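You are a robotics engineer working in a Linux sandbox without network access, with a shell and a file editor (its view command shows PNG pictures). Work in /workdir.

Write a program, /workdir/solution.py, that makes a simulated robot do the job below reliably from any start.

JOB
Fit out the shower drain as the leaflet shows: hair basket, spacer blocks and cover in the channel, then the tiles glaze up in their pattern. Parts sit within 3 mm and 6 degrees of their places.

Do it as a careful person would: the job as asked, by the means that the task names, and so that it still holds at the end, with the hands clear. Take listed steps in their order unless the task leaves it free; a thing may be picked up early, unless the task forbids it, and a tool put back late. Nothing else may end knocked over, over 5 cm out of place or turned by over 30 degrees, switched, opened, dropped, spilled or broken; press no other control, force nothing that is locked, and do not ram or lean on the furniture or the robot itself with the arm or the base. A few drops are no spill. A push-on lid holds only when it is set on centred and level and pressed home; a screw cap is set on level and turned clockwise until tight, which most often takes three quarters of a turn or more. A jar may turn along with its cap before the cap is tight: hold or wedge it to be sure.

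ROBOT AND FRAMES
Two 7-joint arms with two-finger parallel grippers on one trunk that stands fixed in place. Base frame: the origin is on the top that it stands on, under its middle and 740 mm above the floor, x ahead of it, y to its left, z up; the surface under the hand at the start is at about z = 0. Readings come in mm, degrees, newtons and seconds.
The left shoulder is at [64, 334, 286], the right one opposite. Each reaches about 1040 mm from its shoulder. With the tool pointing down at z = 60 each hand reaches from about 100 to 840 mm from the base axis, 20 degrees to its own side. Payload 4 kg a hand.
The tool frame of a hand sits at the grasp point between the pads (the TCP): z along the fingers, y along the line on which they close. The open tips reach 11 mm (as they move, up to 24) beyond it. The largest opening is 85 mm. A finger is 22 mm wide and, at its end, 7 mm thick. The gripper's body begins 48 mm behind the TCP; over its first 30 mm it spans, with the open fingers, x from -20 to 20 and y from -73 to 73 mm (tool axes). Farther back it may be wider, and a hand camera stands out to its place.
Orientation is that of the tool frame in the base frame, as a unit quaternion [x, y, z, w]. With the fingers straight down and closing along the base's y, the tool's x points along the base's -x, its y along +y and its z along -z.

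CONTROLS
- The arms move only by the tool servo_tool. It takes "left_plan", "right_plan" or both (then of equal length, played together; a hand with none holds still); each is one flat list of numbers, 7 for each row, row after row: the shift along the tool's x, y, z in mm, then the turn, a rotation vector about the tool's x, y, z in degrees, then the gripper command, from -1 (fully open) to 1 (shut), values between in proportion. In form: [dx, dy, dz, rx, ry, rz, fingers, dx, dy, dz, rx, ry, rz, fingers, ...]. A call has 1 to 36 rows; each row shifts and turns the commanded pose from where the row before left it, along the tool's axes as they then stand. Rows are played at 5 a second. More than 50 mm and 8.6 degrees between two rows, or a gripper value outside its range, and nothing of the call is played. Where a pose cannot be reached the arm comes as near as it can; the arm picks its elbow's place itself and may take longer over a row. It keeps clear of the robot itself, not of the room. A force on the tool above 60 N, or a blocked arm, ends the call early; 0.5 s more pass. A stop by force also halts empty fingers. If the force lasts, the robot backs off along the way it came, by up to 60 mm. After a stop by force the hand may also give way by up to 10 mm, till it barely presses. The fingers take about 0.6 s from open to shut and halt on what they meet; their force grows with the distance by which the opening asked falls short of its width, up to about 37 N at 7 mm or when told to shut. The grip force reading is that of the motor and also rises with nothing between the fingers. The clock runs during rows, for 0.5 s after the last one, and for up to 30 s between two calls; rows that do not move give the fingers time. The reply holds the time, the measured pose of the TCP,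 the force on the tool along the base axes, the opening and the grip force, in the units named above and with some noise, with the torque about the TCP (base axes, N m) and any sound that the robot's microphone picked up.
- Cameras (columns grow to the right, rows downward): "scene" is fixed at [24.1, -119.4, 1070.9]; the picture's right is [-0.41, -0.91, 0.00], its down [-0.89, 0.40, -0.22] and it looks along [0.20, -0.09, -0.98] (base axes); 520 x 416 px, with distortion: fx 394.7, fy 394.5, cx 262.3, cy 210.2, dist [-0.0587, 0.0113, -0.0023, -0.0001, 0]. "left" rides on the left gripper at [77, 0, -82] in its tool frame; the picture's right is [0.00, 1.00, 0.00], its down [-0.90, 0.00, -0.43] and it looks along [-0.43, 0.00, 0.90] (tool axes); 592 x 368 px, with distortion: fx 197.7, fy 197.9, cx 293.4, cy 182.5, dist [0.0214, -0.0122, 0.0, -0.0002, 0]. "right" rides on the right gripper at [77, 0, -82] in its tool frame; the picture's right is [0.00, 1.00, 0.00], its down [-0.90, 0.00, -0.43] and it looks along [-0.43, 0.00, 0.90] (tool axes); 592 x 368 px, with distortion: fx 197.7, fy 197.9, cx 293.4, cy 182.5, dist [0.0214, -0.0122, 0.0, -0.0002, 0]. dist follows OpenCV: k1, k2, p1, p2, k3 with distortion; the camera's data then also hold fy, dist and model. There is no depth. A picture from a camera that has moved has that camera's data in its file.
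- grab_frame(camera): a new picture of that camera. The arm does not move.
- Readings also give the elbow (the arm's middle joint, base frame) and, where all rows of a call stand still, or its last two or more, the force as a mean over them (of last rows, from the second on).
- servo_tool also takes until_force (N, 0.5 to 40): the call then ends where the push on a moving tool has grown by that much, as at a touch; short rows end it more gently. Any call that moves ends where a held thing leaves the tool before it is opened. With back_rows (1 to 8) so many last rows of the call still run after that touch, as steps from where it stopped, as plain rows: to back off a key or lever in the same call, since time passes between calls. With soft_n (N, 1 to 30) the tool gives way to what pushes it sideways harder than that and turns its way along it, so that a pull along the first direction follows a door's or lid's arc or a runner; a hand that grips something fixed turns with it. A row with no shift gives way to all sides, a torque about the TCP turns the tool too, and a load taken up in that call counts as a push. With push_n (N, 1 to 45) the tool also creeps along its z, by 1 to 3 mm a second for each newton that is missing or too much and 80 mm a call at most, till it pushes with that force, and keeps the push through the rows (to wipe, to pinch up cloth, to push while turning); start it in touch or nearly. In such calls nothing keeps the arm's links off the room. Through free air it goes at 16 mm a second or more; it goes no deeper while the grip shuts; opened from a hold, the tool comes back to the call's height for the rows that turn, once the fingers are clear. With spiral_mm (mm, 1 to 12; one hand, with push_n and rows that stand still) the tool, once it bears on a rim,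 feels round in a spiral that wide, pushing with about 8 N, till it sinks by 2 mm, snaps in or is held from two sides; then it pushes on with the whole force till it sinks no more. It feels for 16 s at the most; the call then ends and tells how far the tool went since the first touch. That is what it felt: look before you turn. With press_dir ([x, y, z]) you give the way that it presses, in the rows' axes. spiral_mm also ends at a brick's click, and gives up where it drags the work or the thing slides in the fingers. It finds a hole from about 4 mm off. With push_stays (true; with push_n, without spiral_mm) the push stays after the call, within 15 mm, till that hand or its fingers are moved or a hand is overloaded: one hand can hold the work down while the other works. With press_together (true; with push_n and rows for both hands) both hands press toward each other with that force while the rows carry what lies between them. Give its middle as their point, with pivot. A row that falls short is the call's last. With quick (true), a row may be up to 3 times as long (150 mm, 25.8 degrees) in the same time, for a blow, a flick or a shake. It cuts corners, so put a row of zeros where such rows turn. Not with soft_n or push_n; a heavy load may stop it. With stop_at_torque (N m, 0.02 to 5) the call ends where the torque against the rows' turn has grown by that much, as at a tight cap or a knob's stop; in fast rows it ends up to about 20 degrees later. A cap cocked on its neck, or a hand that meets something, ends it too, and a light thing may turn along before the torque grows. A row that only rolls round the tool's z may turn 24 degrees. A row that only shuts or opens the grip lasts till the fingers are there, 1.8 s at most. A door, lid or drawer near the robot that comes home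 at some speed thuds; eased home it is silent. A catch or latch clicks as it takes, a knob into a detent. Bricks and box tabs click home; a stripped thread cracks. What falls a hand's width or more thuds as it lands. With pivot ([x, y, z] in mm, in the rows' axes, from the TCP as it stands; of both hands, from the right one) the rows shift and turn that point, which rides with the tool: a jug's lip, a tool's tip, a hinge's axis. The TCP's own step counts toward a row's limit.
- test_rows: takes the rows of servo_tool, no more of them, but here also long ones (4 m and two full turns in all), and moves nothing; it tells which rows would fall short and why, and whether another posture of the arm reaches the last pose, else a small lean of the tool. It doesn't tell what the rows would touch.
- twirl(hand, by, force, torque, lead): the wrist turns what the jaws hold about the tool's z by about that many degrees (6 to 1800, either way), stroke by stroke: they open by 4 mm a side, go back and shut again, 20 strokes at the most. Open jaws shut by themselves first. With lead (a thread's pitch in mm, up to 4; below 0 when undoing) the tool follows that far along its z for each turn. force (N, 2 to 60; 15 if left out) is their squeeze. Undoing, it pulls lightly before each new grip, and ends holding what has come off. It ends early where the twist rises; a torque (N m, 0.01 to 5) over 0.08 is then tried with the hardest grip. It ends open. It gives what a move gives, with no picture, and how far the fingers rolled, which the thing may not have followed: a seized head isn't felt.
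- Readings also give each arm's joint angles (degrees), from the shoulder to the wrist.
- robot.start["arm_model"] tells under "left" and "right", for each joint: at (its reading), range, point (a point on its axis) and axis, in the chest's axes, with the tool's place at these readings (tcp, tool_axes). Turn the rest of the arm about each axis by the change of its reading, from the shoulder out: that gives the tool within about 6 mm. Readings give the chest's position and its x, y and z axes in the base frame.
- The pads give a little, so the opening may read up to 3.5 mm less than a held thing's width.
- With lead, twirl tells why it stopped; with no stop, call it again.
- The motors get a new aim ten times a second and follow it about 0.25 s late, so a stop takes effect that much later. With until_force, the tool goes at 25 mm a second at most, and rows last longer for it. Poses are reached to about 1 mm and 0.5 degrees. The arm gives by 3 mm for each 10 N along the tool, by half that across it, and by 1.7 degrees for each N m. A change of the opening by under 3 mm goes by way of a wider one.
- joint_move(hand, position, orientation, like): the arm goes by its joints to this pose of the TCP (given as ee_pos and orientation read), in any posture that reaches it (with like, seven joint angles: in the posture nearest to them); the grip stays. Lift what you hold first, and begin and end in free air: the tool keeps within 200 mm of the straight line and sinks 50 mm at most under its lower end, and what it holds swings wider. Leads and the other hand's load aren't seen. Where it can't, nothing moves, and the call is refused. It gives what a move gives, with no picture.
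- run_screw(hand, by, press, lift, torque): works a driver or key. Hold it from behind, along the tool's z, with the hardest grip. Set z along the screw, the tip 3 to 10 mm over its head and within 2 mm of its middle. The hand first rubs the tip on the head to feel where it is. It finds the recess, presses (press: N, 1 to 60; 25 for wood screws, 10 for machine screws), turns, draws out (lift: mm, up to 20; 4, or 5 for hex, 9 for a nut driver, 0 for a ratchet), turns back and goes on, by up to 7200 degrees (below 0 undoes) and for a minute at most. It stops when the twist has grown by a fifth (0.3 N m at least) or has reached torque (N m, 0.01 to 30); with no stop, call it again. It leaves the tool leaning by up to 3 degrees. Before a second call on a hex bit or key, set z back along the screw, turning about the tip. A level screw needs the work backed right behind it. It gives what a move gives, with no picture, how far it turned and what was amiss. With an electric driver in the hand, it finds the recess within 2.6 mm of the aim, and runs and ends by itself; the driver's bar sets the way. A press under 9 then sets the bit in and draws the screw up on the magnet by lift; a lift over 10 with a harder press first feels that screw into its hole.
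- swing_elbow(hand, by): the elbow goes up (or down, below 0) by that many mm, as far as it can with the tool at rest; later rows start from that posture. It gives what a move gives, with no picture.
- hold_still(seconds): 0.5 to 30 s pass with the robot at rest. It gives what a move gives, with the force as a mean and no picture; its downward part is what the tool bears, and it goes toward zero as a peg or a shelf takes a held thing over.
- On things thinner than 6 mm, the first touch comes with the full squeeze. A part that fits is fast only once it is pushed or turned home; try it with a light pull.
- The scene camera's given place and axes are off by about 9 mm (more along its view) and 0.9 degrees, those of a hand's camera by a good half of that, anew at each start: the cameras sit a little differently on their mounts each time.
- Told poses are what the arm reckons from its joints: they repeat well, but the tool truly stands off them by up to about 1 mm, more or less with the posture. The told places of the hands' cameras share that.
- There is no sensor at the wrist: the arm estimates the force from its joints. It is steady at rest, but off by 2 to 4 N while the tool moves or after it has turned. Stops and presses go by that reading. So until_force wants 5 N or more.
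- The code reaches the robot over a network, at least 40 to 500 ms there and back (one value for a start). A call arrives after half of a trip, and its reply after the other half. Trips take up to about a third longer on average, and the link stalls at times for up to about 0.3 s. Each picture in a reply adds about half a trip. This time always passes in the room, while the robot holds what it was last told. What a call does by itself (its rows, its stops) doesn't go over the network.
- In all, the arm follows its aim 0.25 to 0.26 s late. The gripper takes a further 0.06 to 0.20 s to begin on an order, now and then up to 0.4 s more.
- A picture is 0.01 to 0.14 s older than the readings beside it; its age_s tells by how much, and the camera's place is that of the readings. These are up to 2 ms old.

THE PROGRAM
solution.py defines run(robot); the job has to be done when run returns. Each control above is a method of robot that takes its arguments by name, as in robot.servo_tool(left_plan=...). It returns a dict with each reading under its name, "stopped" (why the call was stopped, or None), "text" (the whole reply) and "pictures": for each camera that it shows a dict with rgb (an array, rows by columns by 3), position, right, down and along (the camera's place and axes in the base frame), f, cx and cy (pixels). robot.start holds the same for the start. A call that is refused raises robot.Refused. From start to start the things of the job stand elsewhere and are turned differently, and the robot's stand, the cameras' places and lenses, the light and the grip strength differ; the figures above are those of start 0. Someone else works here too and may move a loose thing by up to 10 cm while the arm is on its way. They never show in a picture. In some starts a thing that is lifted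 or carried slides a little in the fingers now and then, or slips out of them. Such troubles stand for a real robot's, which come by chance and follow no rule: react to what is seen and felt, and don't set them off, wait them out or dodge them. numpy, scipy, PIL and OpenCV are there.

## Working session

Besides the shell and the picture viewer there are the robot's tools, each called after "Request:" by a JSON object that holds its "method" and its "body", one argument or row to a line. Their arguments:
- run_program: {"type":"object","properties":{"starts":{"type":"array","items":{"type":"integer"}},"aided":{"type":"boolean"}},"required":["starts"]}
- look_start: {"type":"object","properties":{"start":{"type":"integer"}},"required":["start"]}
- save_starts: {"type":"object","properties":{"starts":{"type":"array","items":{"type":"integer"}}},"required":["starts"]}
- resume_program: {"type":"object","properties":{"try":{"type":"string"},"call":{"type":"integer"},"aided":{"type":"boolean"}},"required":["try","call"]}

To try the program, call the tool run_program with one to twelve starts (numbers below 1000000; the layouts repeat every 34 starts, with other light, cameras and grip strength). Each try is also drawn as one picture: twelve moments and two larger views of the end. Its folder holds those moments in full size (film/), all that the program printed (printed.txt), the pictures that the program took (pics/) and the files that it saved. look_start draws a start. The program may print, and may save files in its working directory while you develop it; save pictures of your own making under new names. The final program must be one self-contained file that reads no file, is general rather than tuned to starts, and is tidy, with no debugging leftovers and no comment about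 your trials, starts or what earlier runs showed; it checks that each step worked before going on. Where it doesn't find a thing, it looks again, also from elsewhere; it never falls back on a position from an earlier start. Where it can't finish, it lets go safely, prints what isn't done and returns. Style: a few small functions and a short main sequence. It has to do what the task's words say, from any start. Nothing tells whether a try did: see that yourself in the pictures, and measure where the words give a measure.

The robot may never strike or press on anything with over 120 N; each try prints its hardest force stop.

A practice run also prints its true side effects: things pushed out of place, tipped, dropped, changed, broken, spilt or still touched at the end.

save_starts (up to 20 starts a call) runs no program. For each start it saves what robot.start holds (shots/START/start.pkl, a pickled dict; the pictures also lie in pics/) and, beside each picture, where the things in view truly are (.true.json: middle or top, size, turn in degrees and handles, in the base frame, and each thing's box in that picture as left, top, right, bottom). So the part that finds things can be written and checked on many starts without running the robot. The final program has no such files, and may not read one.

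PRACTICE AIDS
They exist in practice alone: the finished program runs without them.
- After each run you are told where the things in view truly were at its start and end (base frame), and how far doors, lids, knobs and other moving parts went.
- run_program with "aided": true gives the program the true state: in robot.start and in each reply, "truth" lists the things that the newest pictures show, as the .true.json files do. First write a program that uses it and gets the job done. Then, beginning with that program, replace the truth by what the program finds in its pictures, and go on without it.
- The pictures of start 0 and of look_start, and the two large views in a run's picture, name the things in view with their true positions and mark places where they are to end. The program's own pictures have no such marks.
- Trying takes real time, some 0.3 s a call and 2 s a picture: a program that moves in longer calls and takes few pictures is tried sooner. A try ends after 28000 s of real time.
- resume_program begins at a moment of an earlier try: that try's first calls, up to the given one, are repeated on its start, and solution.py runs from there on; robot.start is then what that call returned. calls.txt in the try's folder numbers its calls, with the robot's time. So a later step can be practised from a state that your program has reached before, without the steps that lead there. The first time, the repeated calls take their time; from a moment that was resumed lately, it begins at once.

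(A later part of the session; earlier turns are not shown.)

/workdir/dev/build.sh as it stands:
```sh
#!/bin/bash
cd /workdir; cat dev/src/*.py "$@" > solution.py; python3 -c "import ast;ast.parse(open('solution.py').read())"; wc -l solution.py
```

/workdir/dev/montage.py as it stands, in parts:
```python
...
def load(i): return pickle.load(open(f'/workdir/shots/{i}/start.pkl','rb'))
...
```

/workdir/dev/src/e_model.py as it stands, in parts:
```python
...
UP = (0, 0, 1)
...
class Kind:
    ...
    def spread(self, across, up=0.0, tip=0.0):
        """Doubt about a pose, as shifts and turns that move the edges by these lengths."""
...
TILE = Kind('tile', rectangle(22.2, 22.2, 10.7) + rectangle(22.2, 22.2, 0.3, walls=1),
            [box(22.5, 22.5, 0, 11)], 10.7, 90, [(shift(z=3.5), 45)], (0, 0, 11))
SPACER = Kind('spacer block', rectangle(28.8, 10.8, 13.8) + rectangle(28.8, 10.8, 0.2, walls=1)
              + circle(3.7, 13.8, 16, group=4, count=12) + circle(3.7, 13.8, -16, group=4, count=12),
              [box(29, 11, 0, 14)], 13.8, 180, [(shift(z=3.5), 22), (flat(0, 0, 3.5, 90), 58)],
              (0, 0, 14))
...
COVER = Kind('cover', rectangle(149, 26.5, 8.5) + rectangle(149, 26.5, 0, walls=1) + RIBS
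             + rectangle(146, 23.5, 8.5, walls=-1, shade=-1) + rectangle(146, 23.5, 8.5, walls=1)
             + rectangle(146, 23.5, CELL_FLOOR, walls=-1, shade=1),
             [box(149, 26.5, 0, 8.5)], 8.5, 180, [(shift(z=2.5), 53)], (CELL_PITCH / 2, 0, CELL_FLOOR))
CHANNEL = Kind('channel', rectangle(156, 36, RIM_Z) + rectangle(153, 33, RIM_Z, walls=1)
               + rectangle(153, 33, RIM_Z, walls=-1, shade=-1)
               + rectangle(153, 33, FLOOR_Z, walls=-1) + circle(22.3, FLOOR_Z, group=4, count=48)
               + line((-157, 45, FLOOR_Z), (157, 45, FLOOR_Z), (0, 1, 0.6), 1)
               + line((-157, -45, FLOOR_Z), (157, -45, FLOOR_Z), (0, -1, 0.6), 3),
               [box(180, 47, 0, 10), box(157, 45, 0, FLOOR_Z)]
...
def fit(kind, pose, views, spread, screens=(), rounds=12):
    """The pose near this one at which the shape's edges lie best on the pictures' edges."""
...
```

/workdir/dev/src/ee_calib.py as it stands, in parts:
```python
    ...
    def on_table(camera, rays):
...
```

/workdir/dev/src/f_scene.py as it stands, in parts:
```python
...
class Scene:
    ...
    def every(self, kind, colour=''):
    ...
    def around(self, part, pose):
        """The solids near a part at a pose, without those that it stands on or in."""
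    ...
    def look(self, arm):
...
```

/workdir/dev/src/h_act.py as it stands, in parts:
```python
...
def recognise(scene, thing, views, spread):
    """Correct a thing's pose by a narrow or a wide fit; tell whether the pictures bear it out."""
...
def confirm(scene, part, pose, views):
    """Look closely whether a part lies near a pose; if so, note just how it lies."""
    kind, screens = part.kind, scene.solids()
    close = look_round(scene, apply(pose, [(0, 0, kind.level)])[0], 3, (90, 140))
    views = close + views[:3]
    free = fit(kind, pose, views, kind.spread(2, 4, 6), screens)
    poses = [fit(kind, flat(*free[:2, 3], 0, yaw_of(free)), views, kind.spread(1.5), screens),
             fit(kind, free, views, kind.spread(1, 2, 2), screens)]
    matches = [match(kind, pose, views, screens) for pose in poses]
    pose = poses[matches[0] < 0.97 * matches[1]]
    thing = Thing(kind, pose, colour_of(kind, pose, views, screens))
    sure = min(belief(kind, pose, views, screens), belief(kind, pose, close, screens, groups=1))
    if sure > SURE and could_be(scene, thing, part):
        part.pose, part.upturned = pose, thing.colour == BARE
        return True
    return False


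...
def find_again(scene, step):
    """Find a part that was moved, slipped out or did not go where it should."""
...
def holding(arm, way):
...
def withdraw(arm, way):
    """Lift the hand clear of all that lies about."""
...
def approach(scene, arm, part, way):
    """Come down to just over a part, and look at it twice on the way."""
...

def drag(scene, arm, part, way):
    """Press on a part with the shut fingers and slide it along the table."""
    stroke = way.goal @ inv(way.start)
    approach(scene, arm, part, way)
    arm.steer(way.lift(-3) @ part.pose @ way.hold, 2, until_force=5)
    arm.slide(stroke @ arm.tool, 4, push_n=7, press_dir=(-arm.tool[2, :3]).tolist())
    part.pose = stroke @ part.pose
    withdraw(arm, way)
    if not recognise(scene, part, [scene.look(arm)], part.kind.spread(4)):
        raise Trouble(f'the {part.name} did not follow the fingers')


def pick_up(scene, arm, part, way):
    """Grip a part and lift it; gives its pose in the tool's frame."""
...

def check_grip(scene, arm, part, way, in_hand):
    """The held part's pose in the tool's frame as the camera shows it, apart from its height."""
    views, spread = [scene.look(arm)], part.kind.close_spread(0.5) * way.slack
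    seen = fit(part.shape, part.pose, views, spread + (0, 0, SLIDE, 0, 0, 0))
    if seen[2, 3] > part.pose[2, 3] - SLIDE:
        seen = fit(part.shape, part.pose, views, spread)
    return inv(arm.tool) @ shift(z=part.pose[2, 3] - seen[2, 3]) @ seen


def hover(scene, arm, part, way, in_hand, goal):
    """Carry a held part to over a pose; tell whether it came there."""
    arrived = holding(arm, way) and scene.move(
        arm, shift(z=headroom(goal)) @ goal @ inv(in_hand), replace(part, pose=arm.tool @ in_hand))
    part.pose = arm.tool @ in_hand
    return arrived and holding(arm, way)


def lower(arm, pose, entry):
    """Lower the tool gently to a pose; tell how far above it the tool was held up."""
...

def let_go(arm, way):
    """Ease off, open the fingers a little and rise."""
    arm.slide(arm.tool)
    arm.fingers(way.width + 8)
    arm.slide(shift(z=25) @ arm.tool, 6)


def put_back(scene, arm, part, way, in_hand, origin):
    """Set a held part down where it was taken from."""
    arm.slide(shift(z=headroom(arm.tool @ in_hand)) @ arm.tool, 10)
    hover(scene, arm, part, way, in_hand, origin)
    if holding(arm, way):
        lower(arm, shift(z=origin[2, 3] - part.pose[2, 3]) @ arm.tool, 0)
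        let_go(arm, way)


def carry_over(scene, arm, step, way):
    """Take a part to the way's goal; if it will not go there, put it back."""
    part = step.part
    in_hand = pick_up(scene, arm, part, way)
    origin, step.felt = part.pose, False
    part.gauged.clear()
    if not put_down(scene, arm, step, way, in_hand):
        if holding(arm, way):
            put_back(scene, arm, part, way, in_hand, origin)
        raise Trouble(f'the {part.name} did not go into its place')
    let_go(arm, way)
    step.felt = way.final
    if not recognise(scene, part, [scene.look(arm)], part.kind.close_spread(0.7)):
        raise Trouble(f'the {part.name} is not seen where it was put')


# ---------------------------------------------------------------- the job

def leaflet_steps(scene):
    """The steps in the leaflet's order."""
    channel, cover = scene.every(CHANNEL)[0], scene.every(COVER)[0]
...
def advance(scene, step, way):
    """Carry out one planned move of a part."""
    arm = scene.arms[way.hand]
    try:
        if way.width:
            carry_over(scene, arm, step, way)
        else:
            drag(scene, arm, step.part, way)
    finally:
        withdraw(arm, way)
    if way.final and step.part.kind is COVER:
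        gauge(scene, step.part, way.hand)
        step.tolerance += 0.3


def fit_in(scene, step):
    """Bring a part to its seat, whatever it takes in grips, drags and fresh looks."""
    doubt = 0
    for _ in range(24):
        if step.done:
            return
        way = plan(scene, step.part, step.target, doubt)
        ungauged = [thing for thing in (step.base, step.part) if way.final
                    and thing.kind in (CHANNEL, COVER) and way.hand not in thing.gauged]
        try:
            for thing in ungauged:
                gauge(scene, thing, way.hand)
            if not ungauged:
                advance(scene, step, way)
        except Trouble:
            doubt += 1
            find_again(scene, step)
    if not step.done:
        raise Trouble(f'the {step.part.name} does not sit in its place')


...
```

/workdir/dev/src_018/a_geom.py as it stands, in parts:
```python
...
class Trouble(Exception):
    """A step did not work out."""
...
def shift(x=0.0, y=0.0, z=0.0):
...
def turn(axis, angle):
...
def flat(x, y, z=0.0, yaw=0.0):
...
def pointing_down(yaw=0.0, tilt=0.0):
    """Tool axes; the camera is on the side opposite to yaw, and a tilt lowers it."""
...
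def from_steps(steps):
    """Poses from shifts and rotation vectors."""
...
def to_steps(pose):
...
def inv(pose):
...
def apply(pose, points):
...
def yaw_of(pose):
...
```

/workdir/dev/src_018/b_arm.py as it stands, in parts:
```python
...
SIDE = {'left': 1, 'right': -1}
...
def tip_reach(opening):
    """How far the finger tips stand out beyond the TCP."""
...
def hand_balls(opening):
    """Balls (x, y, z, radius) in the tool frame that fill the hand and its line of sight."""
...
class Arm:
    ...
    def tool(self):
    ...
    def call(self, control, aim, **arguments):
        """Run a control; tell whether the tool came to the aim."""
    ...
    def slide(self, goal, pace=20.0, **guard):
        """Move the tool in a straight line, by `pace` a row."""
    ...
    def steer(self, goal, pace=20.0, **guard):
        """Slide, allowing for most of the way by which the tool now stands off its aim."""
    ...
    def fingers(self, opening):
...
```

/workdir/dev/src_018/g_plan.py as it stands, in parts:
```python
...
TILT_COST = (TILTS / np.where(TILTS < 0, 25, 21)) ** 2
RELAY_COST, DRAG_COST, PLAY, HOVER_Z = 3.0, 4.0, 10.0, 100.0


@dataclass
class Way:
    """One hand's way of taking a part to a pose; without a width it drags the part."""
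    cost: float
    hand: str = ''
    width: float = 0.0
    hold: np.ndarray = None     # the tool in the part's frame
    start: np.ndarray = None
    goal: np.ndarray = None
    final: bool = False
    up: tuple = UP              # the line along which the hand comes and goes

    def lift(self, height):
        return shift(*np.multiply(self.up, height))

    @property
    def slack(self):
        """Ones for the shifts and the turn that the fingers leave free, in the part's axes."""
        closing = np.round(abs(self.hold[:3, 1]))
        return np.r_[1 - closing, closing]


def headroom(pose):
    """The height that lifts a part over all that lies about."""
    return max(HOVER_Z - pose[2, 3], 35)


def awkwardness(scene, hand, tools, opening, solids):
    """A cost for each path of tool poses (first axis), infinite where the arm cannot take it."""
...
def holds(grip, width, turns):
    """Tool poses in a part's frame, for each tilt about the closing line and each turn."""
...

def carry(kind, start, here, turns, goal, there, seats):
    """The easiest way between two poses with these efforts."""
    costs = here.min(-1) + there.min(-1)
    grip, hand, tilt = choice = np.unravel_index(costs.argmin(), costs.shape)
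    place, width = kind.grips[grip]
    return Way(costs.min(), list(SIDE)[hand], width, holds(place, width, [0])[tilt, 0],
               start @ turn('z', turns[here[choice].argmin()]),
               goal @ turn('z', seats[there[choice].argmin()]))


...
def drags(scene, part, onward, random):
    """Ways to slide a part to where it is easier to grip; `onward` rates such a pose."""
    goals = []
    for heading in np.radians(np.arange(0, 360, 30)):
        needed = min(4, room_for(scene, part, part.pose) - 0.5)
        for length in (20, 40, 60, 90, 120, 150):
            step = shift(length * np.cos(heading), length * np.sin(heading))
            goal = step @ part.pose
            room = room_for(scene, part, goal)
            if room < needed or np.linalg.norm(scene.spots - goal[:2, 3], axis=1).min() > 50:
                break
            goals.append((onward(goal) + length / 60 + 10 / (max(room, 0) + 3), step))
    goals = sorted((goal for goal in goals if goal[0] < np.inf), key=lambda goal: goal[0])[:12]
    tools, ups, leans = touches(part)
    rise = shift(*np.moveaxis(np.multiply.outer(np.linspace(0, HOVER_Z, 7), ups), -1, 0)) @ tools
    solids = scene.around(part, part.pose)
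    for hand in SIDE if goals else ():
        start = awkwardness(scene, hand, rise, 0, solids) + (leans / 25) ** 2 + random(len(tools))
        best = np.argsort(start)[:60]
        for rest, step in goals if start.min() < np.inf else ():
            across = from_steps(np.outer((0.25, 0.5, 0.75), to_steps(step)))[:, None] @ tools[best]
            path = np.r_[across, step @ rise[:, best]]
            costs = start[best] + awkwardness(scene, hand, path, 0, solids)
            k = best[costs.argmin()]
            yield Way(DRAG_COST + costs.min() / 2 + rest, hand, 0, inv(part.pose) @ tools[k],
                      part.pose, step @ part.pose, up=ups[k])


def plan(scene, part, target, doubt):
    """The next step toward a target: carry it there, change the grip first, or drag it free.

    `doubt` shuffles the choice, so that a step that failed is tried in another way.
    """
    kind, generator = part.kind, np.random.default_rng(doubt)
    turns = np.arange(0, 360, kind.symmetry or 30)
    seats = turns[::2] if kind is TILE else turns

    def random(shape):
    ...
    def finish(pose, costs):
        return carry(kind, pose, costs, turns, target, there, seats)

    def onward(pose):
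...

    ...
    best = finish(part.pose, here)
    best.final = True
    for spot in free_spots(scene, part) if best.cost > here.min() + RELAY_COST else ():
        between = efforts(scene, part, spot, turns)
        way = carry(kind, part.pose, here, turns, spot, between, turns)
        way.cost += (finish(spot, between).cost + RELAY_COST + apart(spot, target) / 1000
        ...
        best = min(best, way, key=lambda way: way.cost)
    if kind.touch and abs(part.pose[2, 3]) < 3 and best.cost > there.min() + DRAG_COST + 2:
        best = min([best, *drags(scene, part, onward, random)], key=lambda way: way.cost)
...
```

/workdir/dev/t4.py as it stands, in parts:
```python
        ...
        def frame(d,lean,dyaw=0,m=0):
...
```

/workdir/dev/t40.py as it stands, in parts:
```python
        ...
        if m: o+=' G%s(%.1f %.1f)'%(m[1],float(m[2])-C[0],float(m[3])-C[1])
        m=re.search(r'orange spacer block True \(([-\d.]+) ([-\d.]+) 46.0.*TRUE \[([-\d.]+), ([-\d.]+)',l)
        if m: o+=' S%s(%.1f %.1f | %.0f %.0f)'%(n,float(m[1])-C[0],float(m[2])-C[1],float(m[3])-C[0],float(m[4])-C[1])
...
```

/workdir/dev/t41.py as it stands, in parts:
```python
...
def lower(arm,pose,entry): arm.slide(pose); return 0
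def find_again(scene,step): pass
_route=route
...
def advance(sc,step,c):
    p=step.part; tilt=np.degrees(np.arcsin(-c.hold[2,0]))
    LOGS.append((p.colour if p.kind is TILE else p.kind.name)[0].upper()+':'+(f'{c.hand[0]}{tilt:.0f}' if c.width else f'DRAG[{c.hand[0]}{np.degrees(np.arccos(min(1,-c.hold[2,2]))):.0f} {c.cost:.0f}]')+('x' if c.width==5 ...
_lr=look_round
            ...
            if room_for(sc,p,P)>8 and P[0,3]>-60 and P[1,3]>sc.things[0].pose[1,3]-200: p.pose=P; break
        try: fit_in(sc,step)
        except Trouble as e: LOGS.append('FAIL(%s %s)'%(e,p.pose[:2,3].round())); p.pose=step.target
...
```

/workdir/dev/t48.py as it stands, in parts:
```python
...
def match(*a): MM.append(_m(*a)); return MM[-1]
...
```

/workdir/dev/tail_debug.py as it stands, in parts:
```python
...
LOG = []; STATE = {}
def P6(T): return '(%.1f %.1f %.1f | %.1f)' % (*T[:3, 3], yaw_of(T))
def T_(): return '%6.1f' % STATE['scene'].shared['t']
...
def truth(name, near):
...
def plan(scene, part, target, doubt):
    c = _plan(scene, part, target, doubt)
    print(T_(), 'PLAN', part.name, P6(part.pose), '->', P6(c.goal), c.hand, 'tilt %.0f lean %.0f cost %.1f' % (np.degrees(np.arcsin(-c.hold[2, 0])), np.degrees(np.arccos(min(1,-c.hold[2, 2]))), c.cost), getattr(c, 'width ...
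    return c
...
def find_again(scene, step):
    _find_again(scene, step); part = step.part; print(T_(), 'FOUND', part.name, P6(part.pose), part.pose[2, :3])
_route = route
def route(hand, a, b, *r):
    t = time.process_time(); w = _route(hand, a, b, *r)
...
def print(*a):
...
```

```bash
cd /workdir; python3 - <<'EOF'
def sub(path, old, new):
    s=open(path).read(); assert s.count(old)==1,(path,old,s.count(old)); open(path,'w').write(s.replace(old,new))
sub('dev/src/h_act.py','''    poses = [fit(kind, flat(*free[:2, 3], 0, yaw_of(free)), views, kind.spread(1.5), screens),
             fit(kind, free, views, kind.spread(1, 2, 2), screens)]
    matches = [match(kind, pose, views, screens) for pose in poses]
    pose = poses[matches[0] < 0.97 * matches[1]]
''','''    pose = fit(kind, flat(*free[:2, 3], 0, yaw_of(free)), views, kind.spread(1.5), screens)
    free = fit(kind, free, views, kind.spread(1, 2, 2), screens)
    if match(kind, pose, views, screens) < 0.97 * match(kind, free, views, screens):
        pose = free
''')
EOF
export OMP_NUM_THREADS=1; (timeout 570 python3 dev/t48.py 213 249 286 403 433 > /tmp/a.txt 2>&1 &  timeout 570 python3 dev/t48.py 480 570 611 633 659 > /tmp/b.txt 2>&1; wait); cat /tmp/a.txt /tmp/b.txt | sed 's/ [0-9]*s \[.*//' | awk '/^[0-9]/{printf "\n%s",$0;next}{printf " %s",$0}' | sed 's/  */ /g; s/array//g; s/orange spacer block/spacer/; s/true \[[^,]*, [^,]*,/z/'
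```

```text
213 52 green tile z 6.0] 180 True (([-0.34, 0.19, -0.5 ]), 'tilt 0.0', True) ratio 0.999 [0.87 0.91]
213 60 green tile z 6.0] 180 True (([ 0.93, -0.22, -0.5 ]), 'tilt 0.0', True) ratio 1.000 [0.79 0.81]
213 68 white tile z 6.0] 0 True (([-0.14, -0.36, -0.5 ]), 'tilt 0.0', False) ratio 0.997 [0.91 0.94]
213 76 white tile z 12.0] 163 True (([-0.3 , -0.18, -0.75]), 'tilt 16.3', True) ratio 0.870 [0.77 0.7 ]
213 84 blue tile z 6.0] 180 True (([ 0.1 , 0.49, -0.5 ]), 'tilt 0.0', True) ratio 0.986 [0.85 0.85]
213 92 blue tile z 6.0] 180 True (([ 0.28, 0.34, -0.5 ]), 'tilt 0.0', True) ratio 1.000 [0.84 0.85]
249 13 hair basket z 21.0] 90 1s 
249 21 spacer z 15.0] 178 True (([ 0.12, 1.03, -0.83]), 'tilt 3.6', False) ratio 0.867 [0.75 0.74]
249 29 spacer z 63.0] 21 True (([-0.12, -0.43, -0.25]), 'tilt 20.9', False) ratio 0.000 [0.81 0.77]
286 13 hair basket z 20.0] 90 False False ratio 0.697 [0.15 0.16]
286 21 spacer z 53.0] 180 True (([0.06, 0.04, 0.94]), 'tilt 0.2', False) ratio 0.000 [0.86 0.85]
403 13 hair basket z 23.0] 0 True (([-0.09, 0.26, 0. ]), 'tilt 0.0', False) ratio 0.982 [0.85 0.82]
403 21 hair basket z 53.0] 76 False False ratio 1.042 [0.25 0.27]
403 36 spacer z 15.0] 7 True (([ 0.29, -0.66, -0.23]), 'tilt 7.3', False) ratio 0.757 [0.84 0.84]
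403 44 spacer z 7.0] 0 True (([-0.03, -0.4 , 0. ]), 'tilt 0.0', False) ratio 1.009 [0.8 0.81]
403 52 spacer z 7.0] 0 4s 
433 13 hair basket z 23.0] 0 True (([ 0.4 , -0.74, 0. ]), 'tilt 0.0', False) ratio 0.996 [0.78 0.8 ]
433 21 hair basket z 29.0] 39 False False ratio 0.556 [0.73 0.72]
433 33 spacer z 15.0] 178 True (([ 0.78, -1.15, 0.5 ]), 'tilt 2.1', False) ratio 0.680 [0.83 0.88]
433 41 spacer z 53.0] 0 True (([-0.55, 0.26, 0.09]), 'tilt 1.5', False) ratio 0.000 [0.89 0.87]
480 13 hair basket z 23.0] 0 False False ratio 0.702 [0.53 0.51] False False ratio 0.862 [0.36 0.3 ] False False ratio 0.744 [0.25 0.31]
480 26 spacer z 7.0] 180 True (([-0.39, -0.25, 0. ]), 'tilt 0.0', False) ratio 0.987 [0.66 0.62]
480 34 spacer z 63.0] 20 True (([ 0.16, -0.54, 0.3 ]), 'tilt 20.0', False) ratio 0.000 [0.83 0.79]
570 19 spacer z 7.0] 180 True (([-0.17, 0.66, -0. ]), 'tilt 0.0', False) ratio 0.999 [0.84 0.83]
570 27 spacer z 70.0] 0 True (([-0.28, -0.5 , 0.27]), 'tilt 1.2', False) ratio 0.428 [0.79 0.78]
611 50 green tile z 73.0] 2 True (([0.18, 0.05, 0.76]), 'tilt 1.1', False) ratio 0.000 [0.72 0.71]
611 58 green tile z 79.0] 12 True (([-0.65, -1.26, 0.84]), 'tilt 10.8', False) ratio 0.000 [0.68 0.67]
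611 66 white tile z 6.0] 180 True (([-0.46, -1.3 , -0.5 ]), 'tilt 0.0', True) ratio 1.000 [0.83 0.92]
611 74 blue tile z 6.0] 180 True (([ 0.58, -0.14, -0.5 ]), 'tilt 0.0', True) ratio 1.010 [0.91 0.91]
633 60 green tile z 11.0] 15 True (([ 0.81, 0.47, -0.92]), 'tilt 2.5', False) ratio 0.960 [0.64 0.61]
633 68 green tile z 6.0] 180 True (([ 0.25, 0.86, -0.5 ]), 'tilt 0.0', True) ratio 0.995 [0.88 0.92]
633 76 white tile z 13.0] 162 False False ratio 0.000 [0.32 0.41] False False ratio 0.000 [0.36 0.47] False False ratio 0.000 [0.38 0.37]
633 84 white tile z 74.0] 3 True (([-0.07, 0.27, 0.36]), 'tilt 3.9', False) ratio 0.477 [0.84 0.84]
633 92 blue tile z 6.0] 0 False False ratio 0.000 [0.85 0. ] True (([-0.07, -0.33, -0.5 ]), 'tilt 0.0', False) ratio 1.002 [0.79 0.78]
633 100 blue tile z 6.0] 180 True (([-0.08, 0.85, -0.5 ]), 'tilt 0.0', True) ratio 0.998 [0.94 0.92]
659 13 hair basket z 42.0] 153 1s 
659 21 spacer z 62.0] 19 True (([ 0.11, -0.36, -0.07]), 'tilt 18.1', False) ratio 0.000 [0.87 0.88]
659 29 spacer z 14.0] 0 True (([ 0.01, -0.02, 0.45]), 'tilt 0.6', False) ratio 0.809 [0.87 0.82]
```

```bash
cd /workdir; python3 - <<'EOF'
def sub(path, old, new):
    s=open(path).read(); assert s.count(old)==1,(path,old,s.count(old)); open(path,'w').write(s.replace(old,new))
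G='dev/src/g_plan.py'; H='dev/src/h_act.py'
sub(G,'''    """One hand's way of taking a part to a pose; without a width it drags the part."""
    cost: float
    hand: str = ''
    width: float = 0.0
    hold: np.ndarray = None     # the tool in the part's frame
    start: np.ndarray = None
    goal: np.ndarray = None
    final: bool = False
    up: tuple = UP              # the line along which the hand comes and goes
''','''    """One hand's way of taking a part from one pose to another."""
    action: str                 # 'seat', 'set down', 'drag' or 'turn over'
    cost: float
    hand: str
    width: float
    hold: np.ndarray            # the tool in the part's frame
    start: np.ndarray
    goal: np.ndarray
    up: tuple = UP              # the line along which the hand comes and goes

    @property
    def final(self):
        return self.action == 'seat'
''')
sub(G,'''def carry(kind, start, here, turns, goal, there, seats):''','''def carry(action, kind, start, here, turns, goal, there, seats):''')
sub(G,'''    return Way(costs.min(), list(SIDE)[hand], width, holds(place, width, [0])[tilt, 0],
               start @ turn('z', turns[here[choice].argmin()]),
               goal @ turn('z', seats[there[choice].argmin()]))
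''','''    return Way(action, costs.min(), list(SIDE)[hand], width, holds(place, width, [0])[tilt, 0],
               start @ turn('z', turns[here[choice].argmin()]),
               goal @ turn('z', seats[there[choice].argmin()]))


def rolling(height):
    """Tool poses that roll a tile by a quarter turn, with its middle at a height over its place."""
    return shift(z=height) @ pointing_down(0, np.linspace(-45, 45, 7)) @ shift(z=-27)


def turning(scene, tile, pose, random):
    """The easiest way to turn a tile over where it lies."""
    starts, width = pose @ turn('z', np.arange(0, 360, 90)), TILE.grips[0][1]
    path = np.r_[rolling(LYING)[[0, -1]], rolling(STANDING), rolling(HOVER_Z)[[0, -1]]]
    costs = [awkwardness(scene, hand, starts @ path[:, None], width + PLAY, scene.around(tile, pose))
             for hand in SIDE] + random((2, 4)) + (0 if on_table(pose) else np.inf)
    hand, k = np.unravel_index(costs.argmin(), costs.shape)
    return Way('turn over', costs.min(), list(SIDE)[hand], width, path[0], starts[k], starts[k])
''')
sub(G,'''            yield Way(DRAG_COST + costs.min() / 2 + rest, hand, 0, inv(part.pose) @ tools[k],
                      part.pose, step @ part.pose, up=ups[k])''','''            yield Way('drag', DRAG_COST + costs.min() / 2 + rest, hand, 0,
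                      inv(part.pose) @ tools[k], part.pose, step @ part.pose, ups[k])''')
sub(G,'''RELAY_COST, DRAG_COST, PLAY, HOVER_Z = 3.0, 4.0, 10.0, 100.0
''','''RELAY_COST, DRAG_COST, PLAY, HOVER_Z = 3.0, 4.0, 10.0, 100.0
LYING, STANDING = 5.5, 22.5     # heights of a tile's middle
''')
sub(G,'''def headroom(pose):''','''def on_table(pose):
    return abs(pose[2, 3]) < 2


def headroom(pose):''')
sub(G,'''        return carry(kind, pose, costs, turns, target, there, seats)
''','''        if part.upturned:
            return turning(scene, part, pose, random)
        return carry('seat', kind, pose, costs, turns, target, there, seats)
''')
sub(G,'''    best.final = True
''','')
sub(G,'''way = carry(kind, part.pose''','''way = carry('set down', kind, part.pose''')
sub(G,'''abs(part.pose[2, 3]) < 3 and''','''on_table(part.pose) and''')
sub(G,'''    """The next step toward a target: carry it there, change the grip first, or drag it free.
''','''    """A part's next move: to its target, or first to a new grip, out of a corner or glaze up.
''')
s=open(H).read()
a=s.index('def drag(scene'); b=s.index('def check_grip')
s=s[:a]+'''def drag(scene, arm, step, way):
    """Press on a part with the shut fingers and slide it along the table."""
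    part, stroke = step.part, way.goal @ inv(way.start)
    approach(scene, arm, part, way)
    arm.steer(way.lift(-3) @ part.pose @ way.hold, 2, until_force=5)
    arm.slide(stroke @ arm.tool, 4, push_n=7, press_dir=(-arm.tool[2, :3]).tolist())
    part.pose = stroke @ part.pose
    withdraw(arm, way)
    if not recognise(scene, part, [scene.look(arm)], part.kind.spread(4)):
        raise Trouble(f'the {part.name} did not follow the fingers')


def close_on(arm, part, way):
    arm.fingers(way.width - 10)
    if not holding(arm, way):
        arm.fingers(way.width + PLAY)
        raise Trouble(f'the {part.name} is not in the fingers')


def take_hold(scene, arm, part, way):
    """Grip a part where it lies; gives its pose in the tool's frame."""
    approach(scene, arm, part, way)
    grip = part.pose @ way.hold
    if not arm.steer(grip, 3, until_force=7):
        if arm.tool[2, 3] > grip[2, 3] + 4:
            raise Trouble(f'the fingers do not get round the {part.name}')
        arm.slide(shift(z=1) @ arm.tool)
    close_on(arm, part, way)
    return inv(way.hold) @ from_steps(way.slack * to_steps(way.hold @ inv(arm.tool) @ part.pose))


'''+s[b:]
open(H,'w').write(s)
sub(H,'''    """Carry a held part to over a pose; tell whether it came there."""
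''','''    """Lift a held part and carry it to over a pose; tell whether it came there."""
    arm.slide(shift(z=headroom(arm.tool @ in_hand)) @ arm.tool, 12)
''')
sub(H,'''    arm.slide(shift(z=headroom(arm.tool @ in_hand)) @ arm.tool, 10)
    hover(''','''    hover(''')
sub(H,'''    in_hand = pick_up(scene, arm, part, way)''','''    in_hand = take_hold(scene, arm, part, way)''')
sub(H,'''def let_go(arm, way):
    """Ease off, open the fingers a little and rise."""
    arm.slide(arm.tool)
    arm.fingers(way.width + 8)
    arm.slide(shift(z=25) @ arm.tool, 6)
''','''def let_go(arm, way, rise=25):
    """Ease off, open the fingers a little and rise."""
    arm.slide(arm.tool)
    arm.fingers(way.width + 8)
    arm.slide(shift(z=rise) @ arm.tool, 6)
''')
sub(H,'''

# ---------------------------------------------------------------- the job
''','''

def turn_over(scene, arm, step, way):
    """Stand a tile on its edge, take a new grip and lay it on its other face."""
    tile = step.part

    def roll(tools):
        if not all(arm.slide(tile.pose @ tool, 8, until_force=15) for tool in tools):
            let_go(arm, way, 0)
            raise Trouble(f'there is no room to turn the {tile.name} over')

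    take_hold(scene, arm, tile, way)
    for height in (STANDING, LYING):
        roll(rolling(STANDING + 10))
        lower(arm, tile.pose @ rolling(height)[-1], 0)
        let_go(arm, way, 0)
        if height == STANDING:
            roll(rolling(height)[::-1])
            close_on(arm, tile, way)
    withdraw(arm, way)
    find_again(scene, step)


# ---------------------------------------------------------------- the job
''')
sub(H,'''    try:
        if way.width:
            carry_over(scene, arm, step, way)
        else:
            drag(scene, arm, step.part, way)
    finally:''','''    try:
        {'drag': drag, 'turn over': turn_over}.get(way.action, carry_over)(scene, arm, step, way)
    finally:''')
sub(H,'''        way = plan(scene, step.part, step.target, doubt)
        ungauged = [thing for thing in (step.base, step.part) if way.final
                    and thing.kind in (CHANNEL, COVER) and way.hand not in thing.gauged]
        try:
''','''        try:
            way = plan(scene, step.part, step.target, doubt)
            ungauged = [thing for thing in (step.base, step.part) if way.final
                        and thing.kind in (CHANNEL, COVER) and way.hand not in thing.gauged]
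''')
EOF
cat > /tmp/t.py <<'EOF'
exec(open('/workdir/dev/load.py').read())
for op in (45,55):
  b=hand_balls(op)[:-2]
  for T in rolling(5.5)[[0,-1]]:
    z=apply(T,b[:,:3])[:,2]-b[:,3]; k=np.argsort(z)[:30]; print(op,[(tuple(b[i].round()),round(z[i],1)) for i in k if b[i,2]<-30][:3], z.min(), apply(T,[(11,0,tip_reach(op)),(-11,0,tip_reach(op))])[:,2])
EOF
python3 /tmp/t.py | sed 's/np.float64//g'
```

```text
45 [(((-7.0), (51.0), (-41.0), (6.0)), (42.1)), (((-7.0), (-51.0), (-41.0), (6.0)), (42.1))] 2.9246780984747183 [17.03  1.47]
45 [(((82.0), (-7.0), (-100.0), (22.0)), (15.3)), (((82.0), (7.0), (-100.0), (22.0)), (15.3)), (((7.0), (-51.0), (-41.0), (6.0)), (42.1))] 2.9246780984747147 [ 1.47 17.03]
55 [(((-7.0), (-53.0), (-31.0), (6.0)), (35.0)), (((-7.0), (53.0), (-31.0), (6.0)), (35.0)), (((-7.0), (55.0), (-43.0), (6.0)), (43.4))] 4.012534684915561 [18.12  2.56]
55 [(((82.0), (-7.0), (-100.0), (22.0)), (15.3)), (((82.0), (7.0), (-100.0), (22.0)), (15.3)), (((7.0), (53.0), (-31.0), (6.0)), (35.0))] 4.012534684915558 [ 2.56 18.12]
```

```bash
cd /workdir; sed -i "s/there is no room to turn the {tile.name} over/the {tile.name} did not roll over/" dev/src/h_act.py
cat > dev/tail_drop2.py <<'EOF'


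# ---- forced drops with the real recovery
DROPPED = []; RNG = []
_put_down = put_down
def put_down(scene, arm, step, way, in_hand):
    part, channel = step.part, scene.every(CHANNEL)[0]
    if not RNG: RNG.append(np.random.default_rng(int(abs(scene.things[5].pose[0, 3]) * 1000)))
    rng = RNG[0]
    if not way.final or part.kind not in (TILE, SPACER) or any(step is s for s in DROPPED): return _put_down(scene, arm, step, way, in_hand)
    DROPPED.append(step)
    if rng.random() > 0.6: return _put_down(scene, arm, step, way, in_hand)
    for _ in range(6):
        goal = way.goal.copy(); goal[:2, 3] += channel.pose[:2, :2] @ (rng.uniform(-25, 25), rng.choice([-1, 1]) * rng.uniform(15, 60))
        goal = goal @ turn('z', rng.uniform(-30, 30)); goal[2, 3] = 0
        a = rng.uniform(0, 2 * np.pi); v = 12 * np.array([np.cos(a), np.sin(a)])
        if hover(scene, arm, part, way, in_hand, shift(*-2.2 * v) @ goal): break
        if not holding(arm, way): return False
    d = arm.tool[:3, :3].T @ np.r_[v, 0]; shut, free = 1 - 2 * arm.asked / 85, 1 - 2 * (way.width + 12) / 85
    rows = [float(x) for f in (shut, free, free, free) for x in (*d, 0, 0, 0, f)]
    arm.call(scene.robot.servo_tool, shift(*4 * v) @ arm.tool, **{arm.hand + '_plan': rows}); arm.asked = way.width + 12
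    part.pose = arm.tool @ in_hand
    print(T_(), 'DROP', part.name, apply(inv(channel.pose), [goal[:3, 3]])[0, :2].round())
    return False
EOF
python3 - <<'EOF'
s=open('/workdir/dev/tail_debug.py').read()
s=s.replace("print(T_(), 'FOUND', part.name, P6(part.pose), part.pose[2, :3])","print(T_(), 'FOUND', part.name, P6(part.pose), part.pose[2, :3], 'UPTURNED' * part.upturned, truth(part.name, part.pose))")
s=s.replace("getattr(c, 'width', ''), getattr(c, 'final', ''), 'doubt', doubt)","c.width, c.action, 'doubt', doubt)")
s=s.replace("_route = route\n","""_confirm = confirm
def confirm(scene, part, pose, views):
    ok = _confirm(scene, part, pose, views); print(T_(), ' v%d' % (len(LOG) - 1), 'CONFIRM', part.name, P6(pose), ok); return ok
_route = route
""")
open('/workdir/dev/tail_debug.py','w').write(s)
s=open('/workdir/dev/t41.py').read()
s=s.replace("def find_again(scene,step): pass","def find_again(scene,step): step.part.upturned=False")
s=s.replace("+('' if c.final else '>'))","+('' if c.final else 'TURN%.0f'%c.cost if c.action=='turn over' else '>'))")
s=s.replace("        try: fit_in(sc,step)","        if seed>=100 and p.kind is TILE: p.upturned=True\n        try: fit_in(sc,step)")
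open('/workdir/dev/t41.py','w').write(s)
EOF
export OMP_NUM_THREADS=1; (timeout 400 python3 dev/t41.py 100 0 1 2 3 4 5 > /tmp/a.txt 2>&1 &  timeout 400 python3 dev/t41.py 100 9 10 11 16 18 31 > /tmp/b.txt 2>&1; wait); cat /tmp/a.txt /tmp/b.txt
```

```text
0 [ 295. -483.] H:l24> H:r0 S:l0> S:r10 S:r31x> S:r0 C:r0 G:l-45TURN1 G:r0 G:l0> G:l-45TURN1 G:r10 W:l0> W:l-45TURN1 W:r10 W:l-45TURN1 W:r0 B:l-45TURN2 B:l-10 B:r-45TURN1 B:r0 19s
1 [ 295. -383.] H:r10 S:l0 S:l0> S:r0 C:r10 G:r0> G:r-45TURN1 G:l-10 G:l0> G:r-45TURN1 G:r0 W:DRAG[l24 9]> W:r-45TURN1 W:l0 W:l-45TURN2 W:r0 B:l0> B:l-45TURN0 B:l0 B:r-45TURN1 B:r0 21s
2 [ 295. -383.] H:r10 S:l17 S:l10x> S:r0 C:r10 G:r0> G:r-45TURN1 G:l-10 G:l0> G:l-45TURN1 G:r0 W:l-45TURN1 W:l0 W:l0> W:l-45TURN1 W:r0 B:l-45TURN2 B:l0 B:l-45TURN1 B:r0 15s
3 [ 195. -183.] H:l0 S:DRAG[l48 11]> S:r0 S:l0 C:l0 G:l38> NOROUTE(l [ 210. -329.  149.]>[526. 167. 127.] 3s) G:l31 NOROUTE(l [ 210. -329.  149.]>[525. 167. 128.] 5s) G:DRAG[l24 27]> [3 3s] G:l31 NOROUTE(l [525. 187. 128.]>[ 195. -155.  128.] 32s) FAIL(the green tile does not sit in its place [522. 189.]) G:l0> NOROUTE(l [525. 187. 124.]>[  -9. -186.  125.] 6s) G:l0 NOROUTE(l [525. 187. 125.]>[  -9. -186.  125.] 7s) G:l-10 NOROUTE(l [525. 187. 126.]>[  -9. -184.  127.] 8s) G:l10 NOROUTE(l [525. 187. 127.]>[  -9. -184.  127.] 7s) G:l-10 NOROUTE(l [525. 187. 128.]>[  -7. -186.  127.] 7s) G:l17 NOROUTE(l [525. 187. 129.]>[  -7. -186.  127.] 7s) [4 2s] G:r31 [2 5s] W:r0> W:r-45TURN1 W:r0 W:r10> W:r-45TURN1 W:l0 B:l-45TURN2 B:l0 B:l-45TURN2 B:l0 135s
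4 [ 295. -483.] H:r0 S:r10 S:l10x> S:r0 C:r0 G:l-45TURN1 G:r0 G:r17> G:l-45TURN1 G:r10 W:l10> W:l-45TURN1 W:r10 W:l-10> W:l-45TURN1 W:r10 B:r-45TURN1 B:l-10 B:r-45TURN2 B:r0 12s
5 [ 195. -183.] H:r10 S:l10 S:l0 C:DRAG[l8 8]> C:l0 G:l10> G:r-45TURN2 G:l0 G:r0> G:r-45TURN2 G:l0 W:r10> W:r-45TURN2 W:l0 W:r0> W:l-45TURN1 W:l0 B:r-45TURN1 B:l0 B:r0> B:l-45TURN1 B:l0 24s
9 [ 295. -383.] H:r10 S:l10 S:r0 C:r10 G:r-45TURN1 G:l-10 G:l-45TURN2 G:r0 W:r24> W:l-45TURN1 W:l0 W:l0> W:l-45TURN1 W:r0 B:l-10> B:l-45TURN1 B:l0 B:r17> B:l-45TURN1 B:r0 15s
10 [ 195. -383.] H:l-10 S:r31x> S:l0 S:DRAG[l24 9]> S:r10 C:r10> C:l-10 G:l0> G:l-45TURN1 G:l0 G:l-31> G:r-45TURN1 G:l-10 W:l0> W:l-45TURN1 W:l0 W:l0> W:l-45TURN1 W:l-17 B:r31> NOROUTE(r [508. -11. 128.]>[237.   3. 128.] 27s) FAIL(the blue tile does not sit in its place [504. -11.]) B:l0> B:l-45TURN1 B:r10 80s
11 [ 295. -383.] H:r10 S:l0 S:r10 C:DRAG[r8 10]> C:l-10 G:l0> G:l-45TURN1 G:l-10 G:l-45TURN1 G:r0 W:r0> W:l-45TURN1 W:l0 W:l17> W:l-45TURN1 W:r0 B:l-45TURN1 B:l0 B:l0> B:l-45TURN0 B:r0 22s
16 [ 295. -383.] H:r10 S:l0 S:DRAG[l0 12]> S:l0x> S:r0 C:r10 G:l0> G:l-45TURN1 G:l-10 G:l0> G:l-45TURN1 G:r0 W:l0> W:l-45TURN1 W:l0 W:l0> W:r-45TURN1 W:r0 B:r-45TURN2 B:l0 B:r0> B:l-45TURN0 B:r0 21s
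18 [ 295. -383.] H:l-10 S:l0 S:r31 C:r10 G:l0> G:l-45TURN1 G:l-10 G:l10> G:l-45TURN1 G:r0 W:l-45TURN1 W:l0 W:l0> W:l-45TURN1 W:r0 B:r-45TURN1 B:l0 B:l-45TURN1 B:r0 17s
31 [ 295. -383.] H:r10 S:r0x> S:l0 S:r0 C:r10 G:r-45TURN1 G:l-10 G:r-45TURN1 G:r0 W:l-45TURN3 W:l0 W:l-45TURN1 W:r0 B:r-45TURN1 B:l0 B:r0> NOROUTE(r [ 200. -620.  380.]>[662. -37. 125.] 5s) B:r10 [5 8s] 24s
```

```bash
cd /workdir; python3 - <<'EOF'
s=open('/workdir/dev/t41.py').read()
s=s.replace("def find_again(scene,step): step.part.upturned=False","""def find_again(scene,step):
    p=step.part
    if p.pose[2,3]>80: p.pose=flat(*p.pose[:2,3],0,yaw_of(p.pose))
    if LOGS and 'TURN' in LOGS[-1]: p.upturned=False""")
open('/workdir/dev/t41.py','w').write(s)
EOF
export OMP_NUM_THREADS=1; (timeout 400 python3 dev/t41.py 100 3 > /tmp/a.txt 2>&1 &  timeout 400 python3 dev/t41.py 100 10 > /tmp/b.txt 2>&1; wait); cat /tmp/a.txt /tmp/b.txt; dev/build.sh dev/tail_debug.py dev/tail_drop2.py
```

```text
3 [ 195. -183.] H:l0 S:DRAG[l48 11]> S:r0 S:l0 C:l0 G:l38> NOROUTE(l [ 210. -329.  149.]>[526. 167. 127.] 3s) G:l31> NOROUTE(l [ 210. -329.  149.]>[525. 167. 128.] 5s) G:DRAG[l24 27]> [3 4s] G:l31> NOROUTE(l [525. 187. 128.]>[ 340. -186.  128.] 30s) G:l31> NOROUTE(l [525. 187. 128.]>[340.  36. 128.] 24s) G:l31> NOROUTE(l [525. 187. 128.]>[340. -76. 128.] 30s) G:l31> NOROUTE(l [525. 187. 128.]>[340. -84. 128.] 19s) G:l38> NOROUTE(l [526. 187. 127.]>[340. -75. 127.] 20s) G:DRAG[l24 30]> G:DRAG[l24 27]> G:DRAG[l24 29]> G:DRAG[l24 27]> G:DRAG[l24 29]> G:DRAG[l24 27]> G:DRAG[l24 29]> G:DRAG[l24 27]> G:DRAG[l24 29]> G:DRAG[l24 27]> G:DRAG[l24 29]> G:DRAG[l24 27]> G:DRAG[l24 29]> G:DRAG[l24 27]> G:DRAG[l24 29]> G:DRAG[l24 27]> FAIL(the green tile does not sit in its place [529. 162.]) G:l0> [5 5s] G:r-45TURN1 G:l0 W:r0>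 W:r-45TURN1 W:r0 W:r10> W:r-45TURN1 W:l0 B:l-45TURN3 B:l0 B:l-45TURN3 B:l0 293s
1638 solution.py
```

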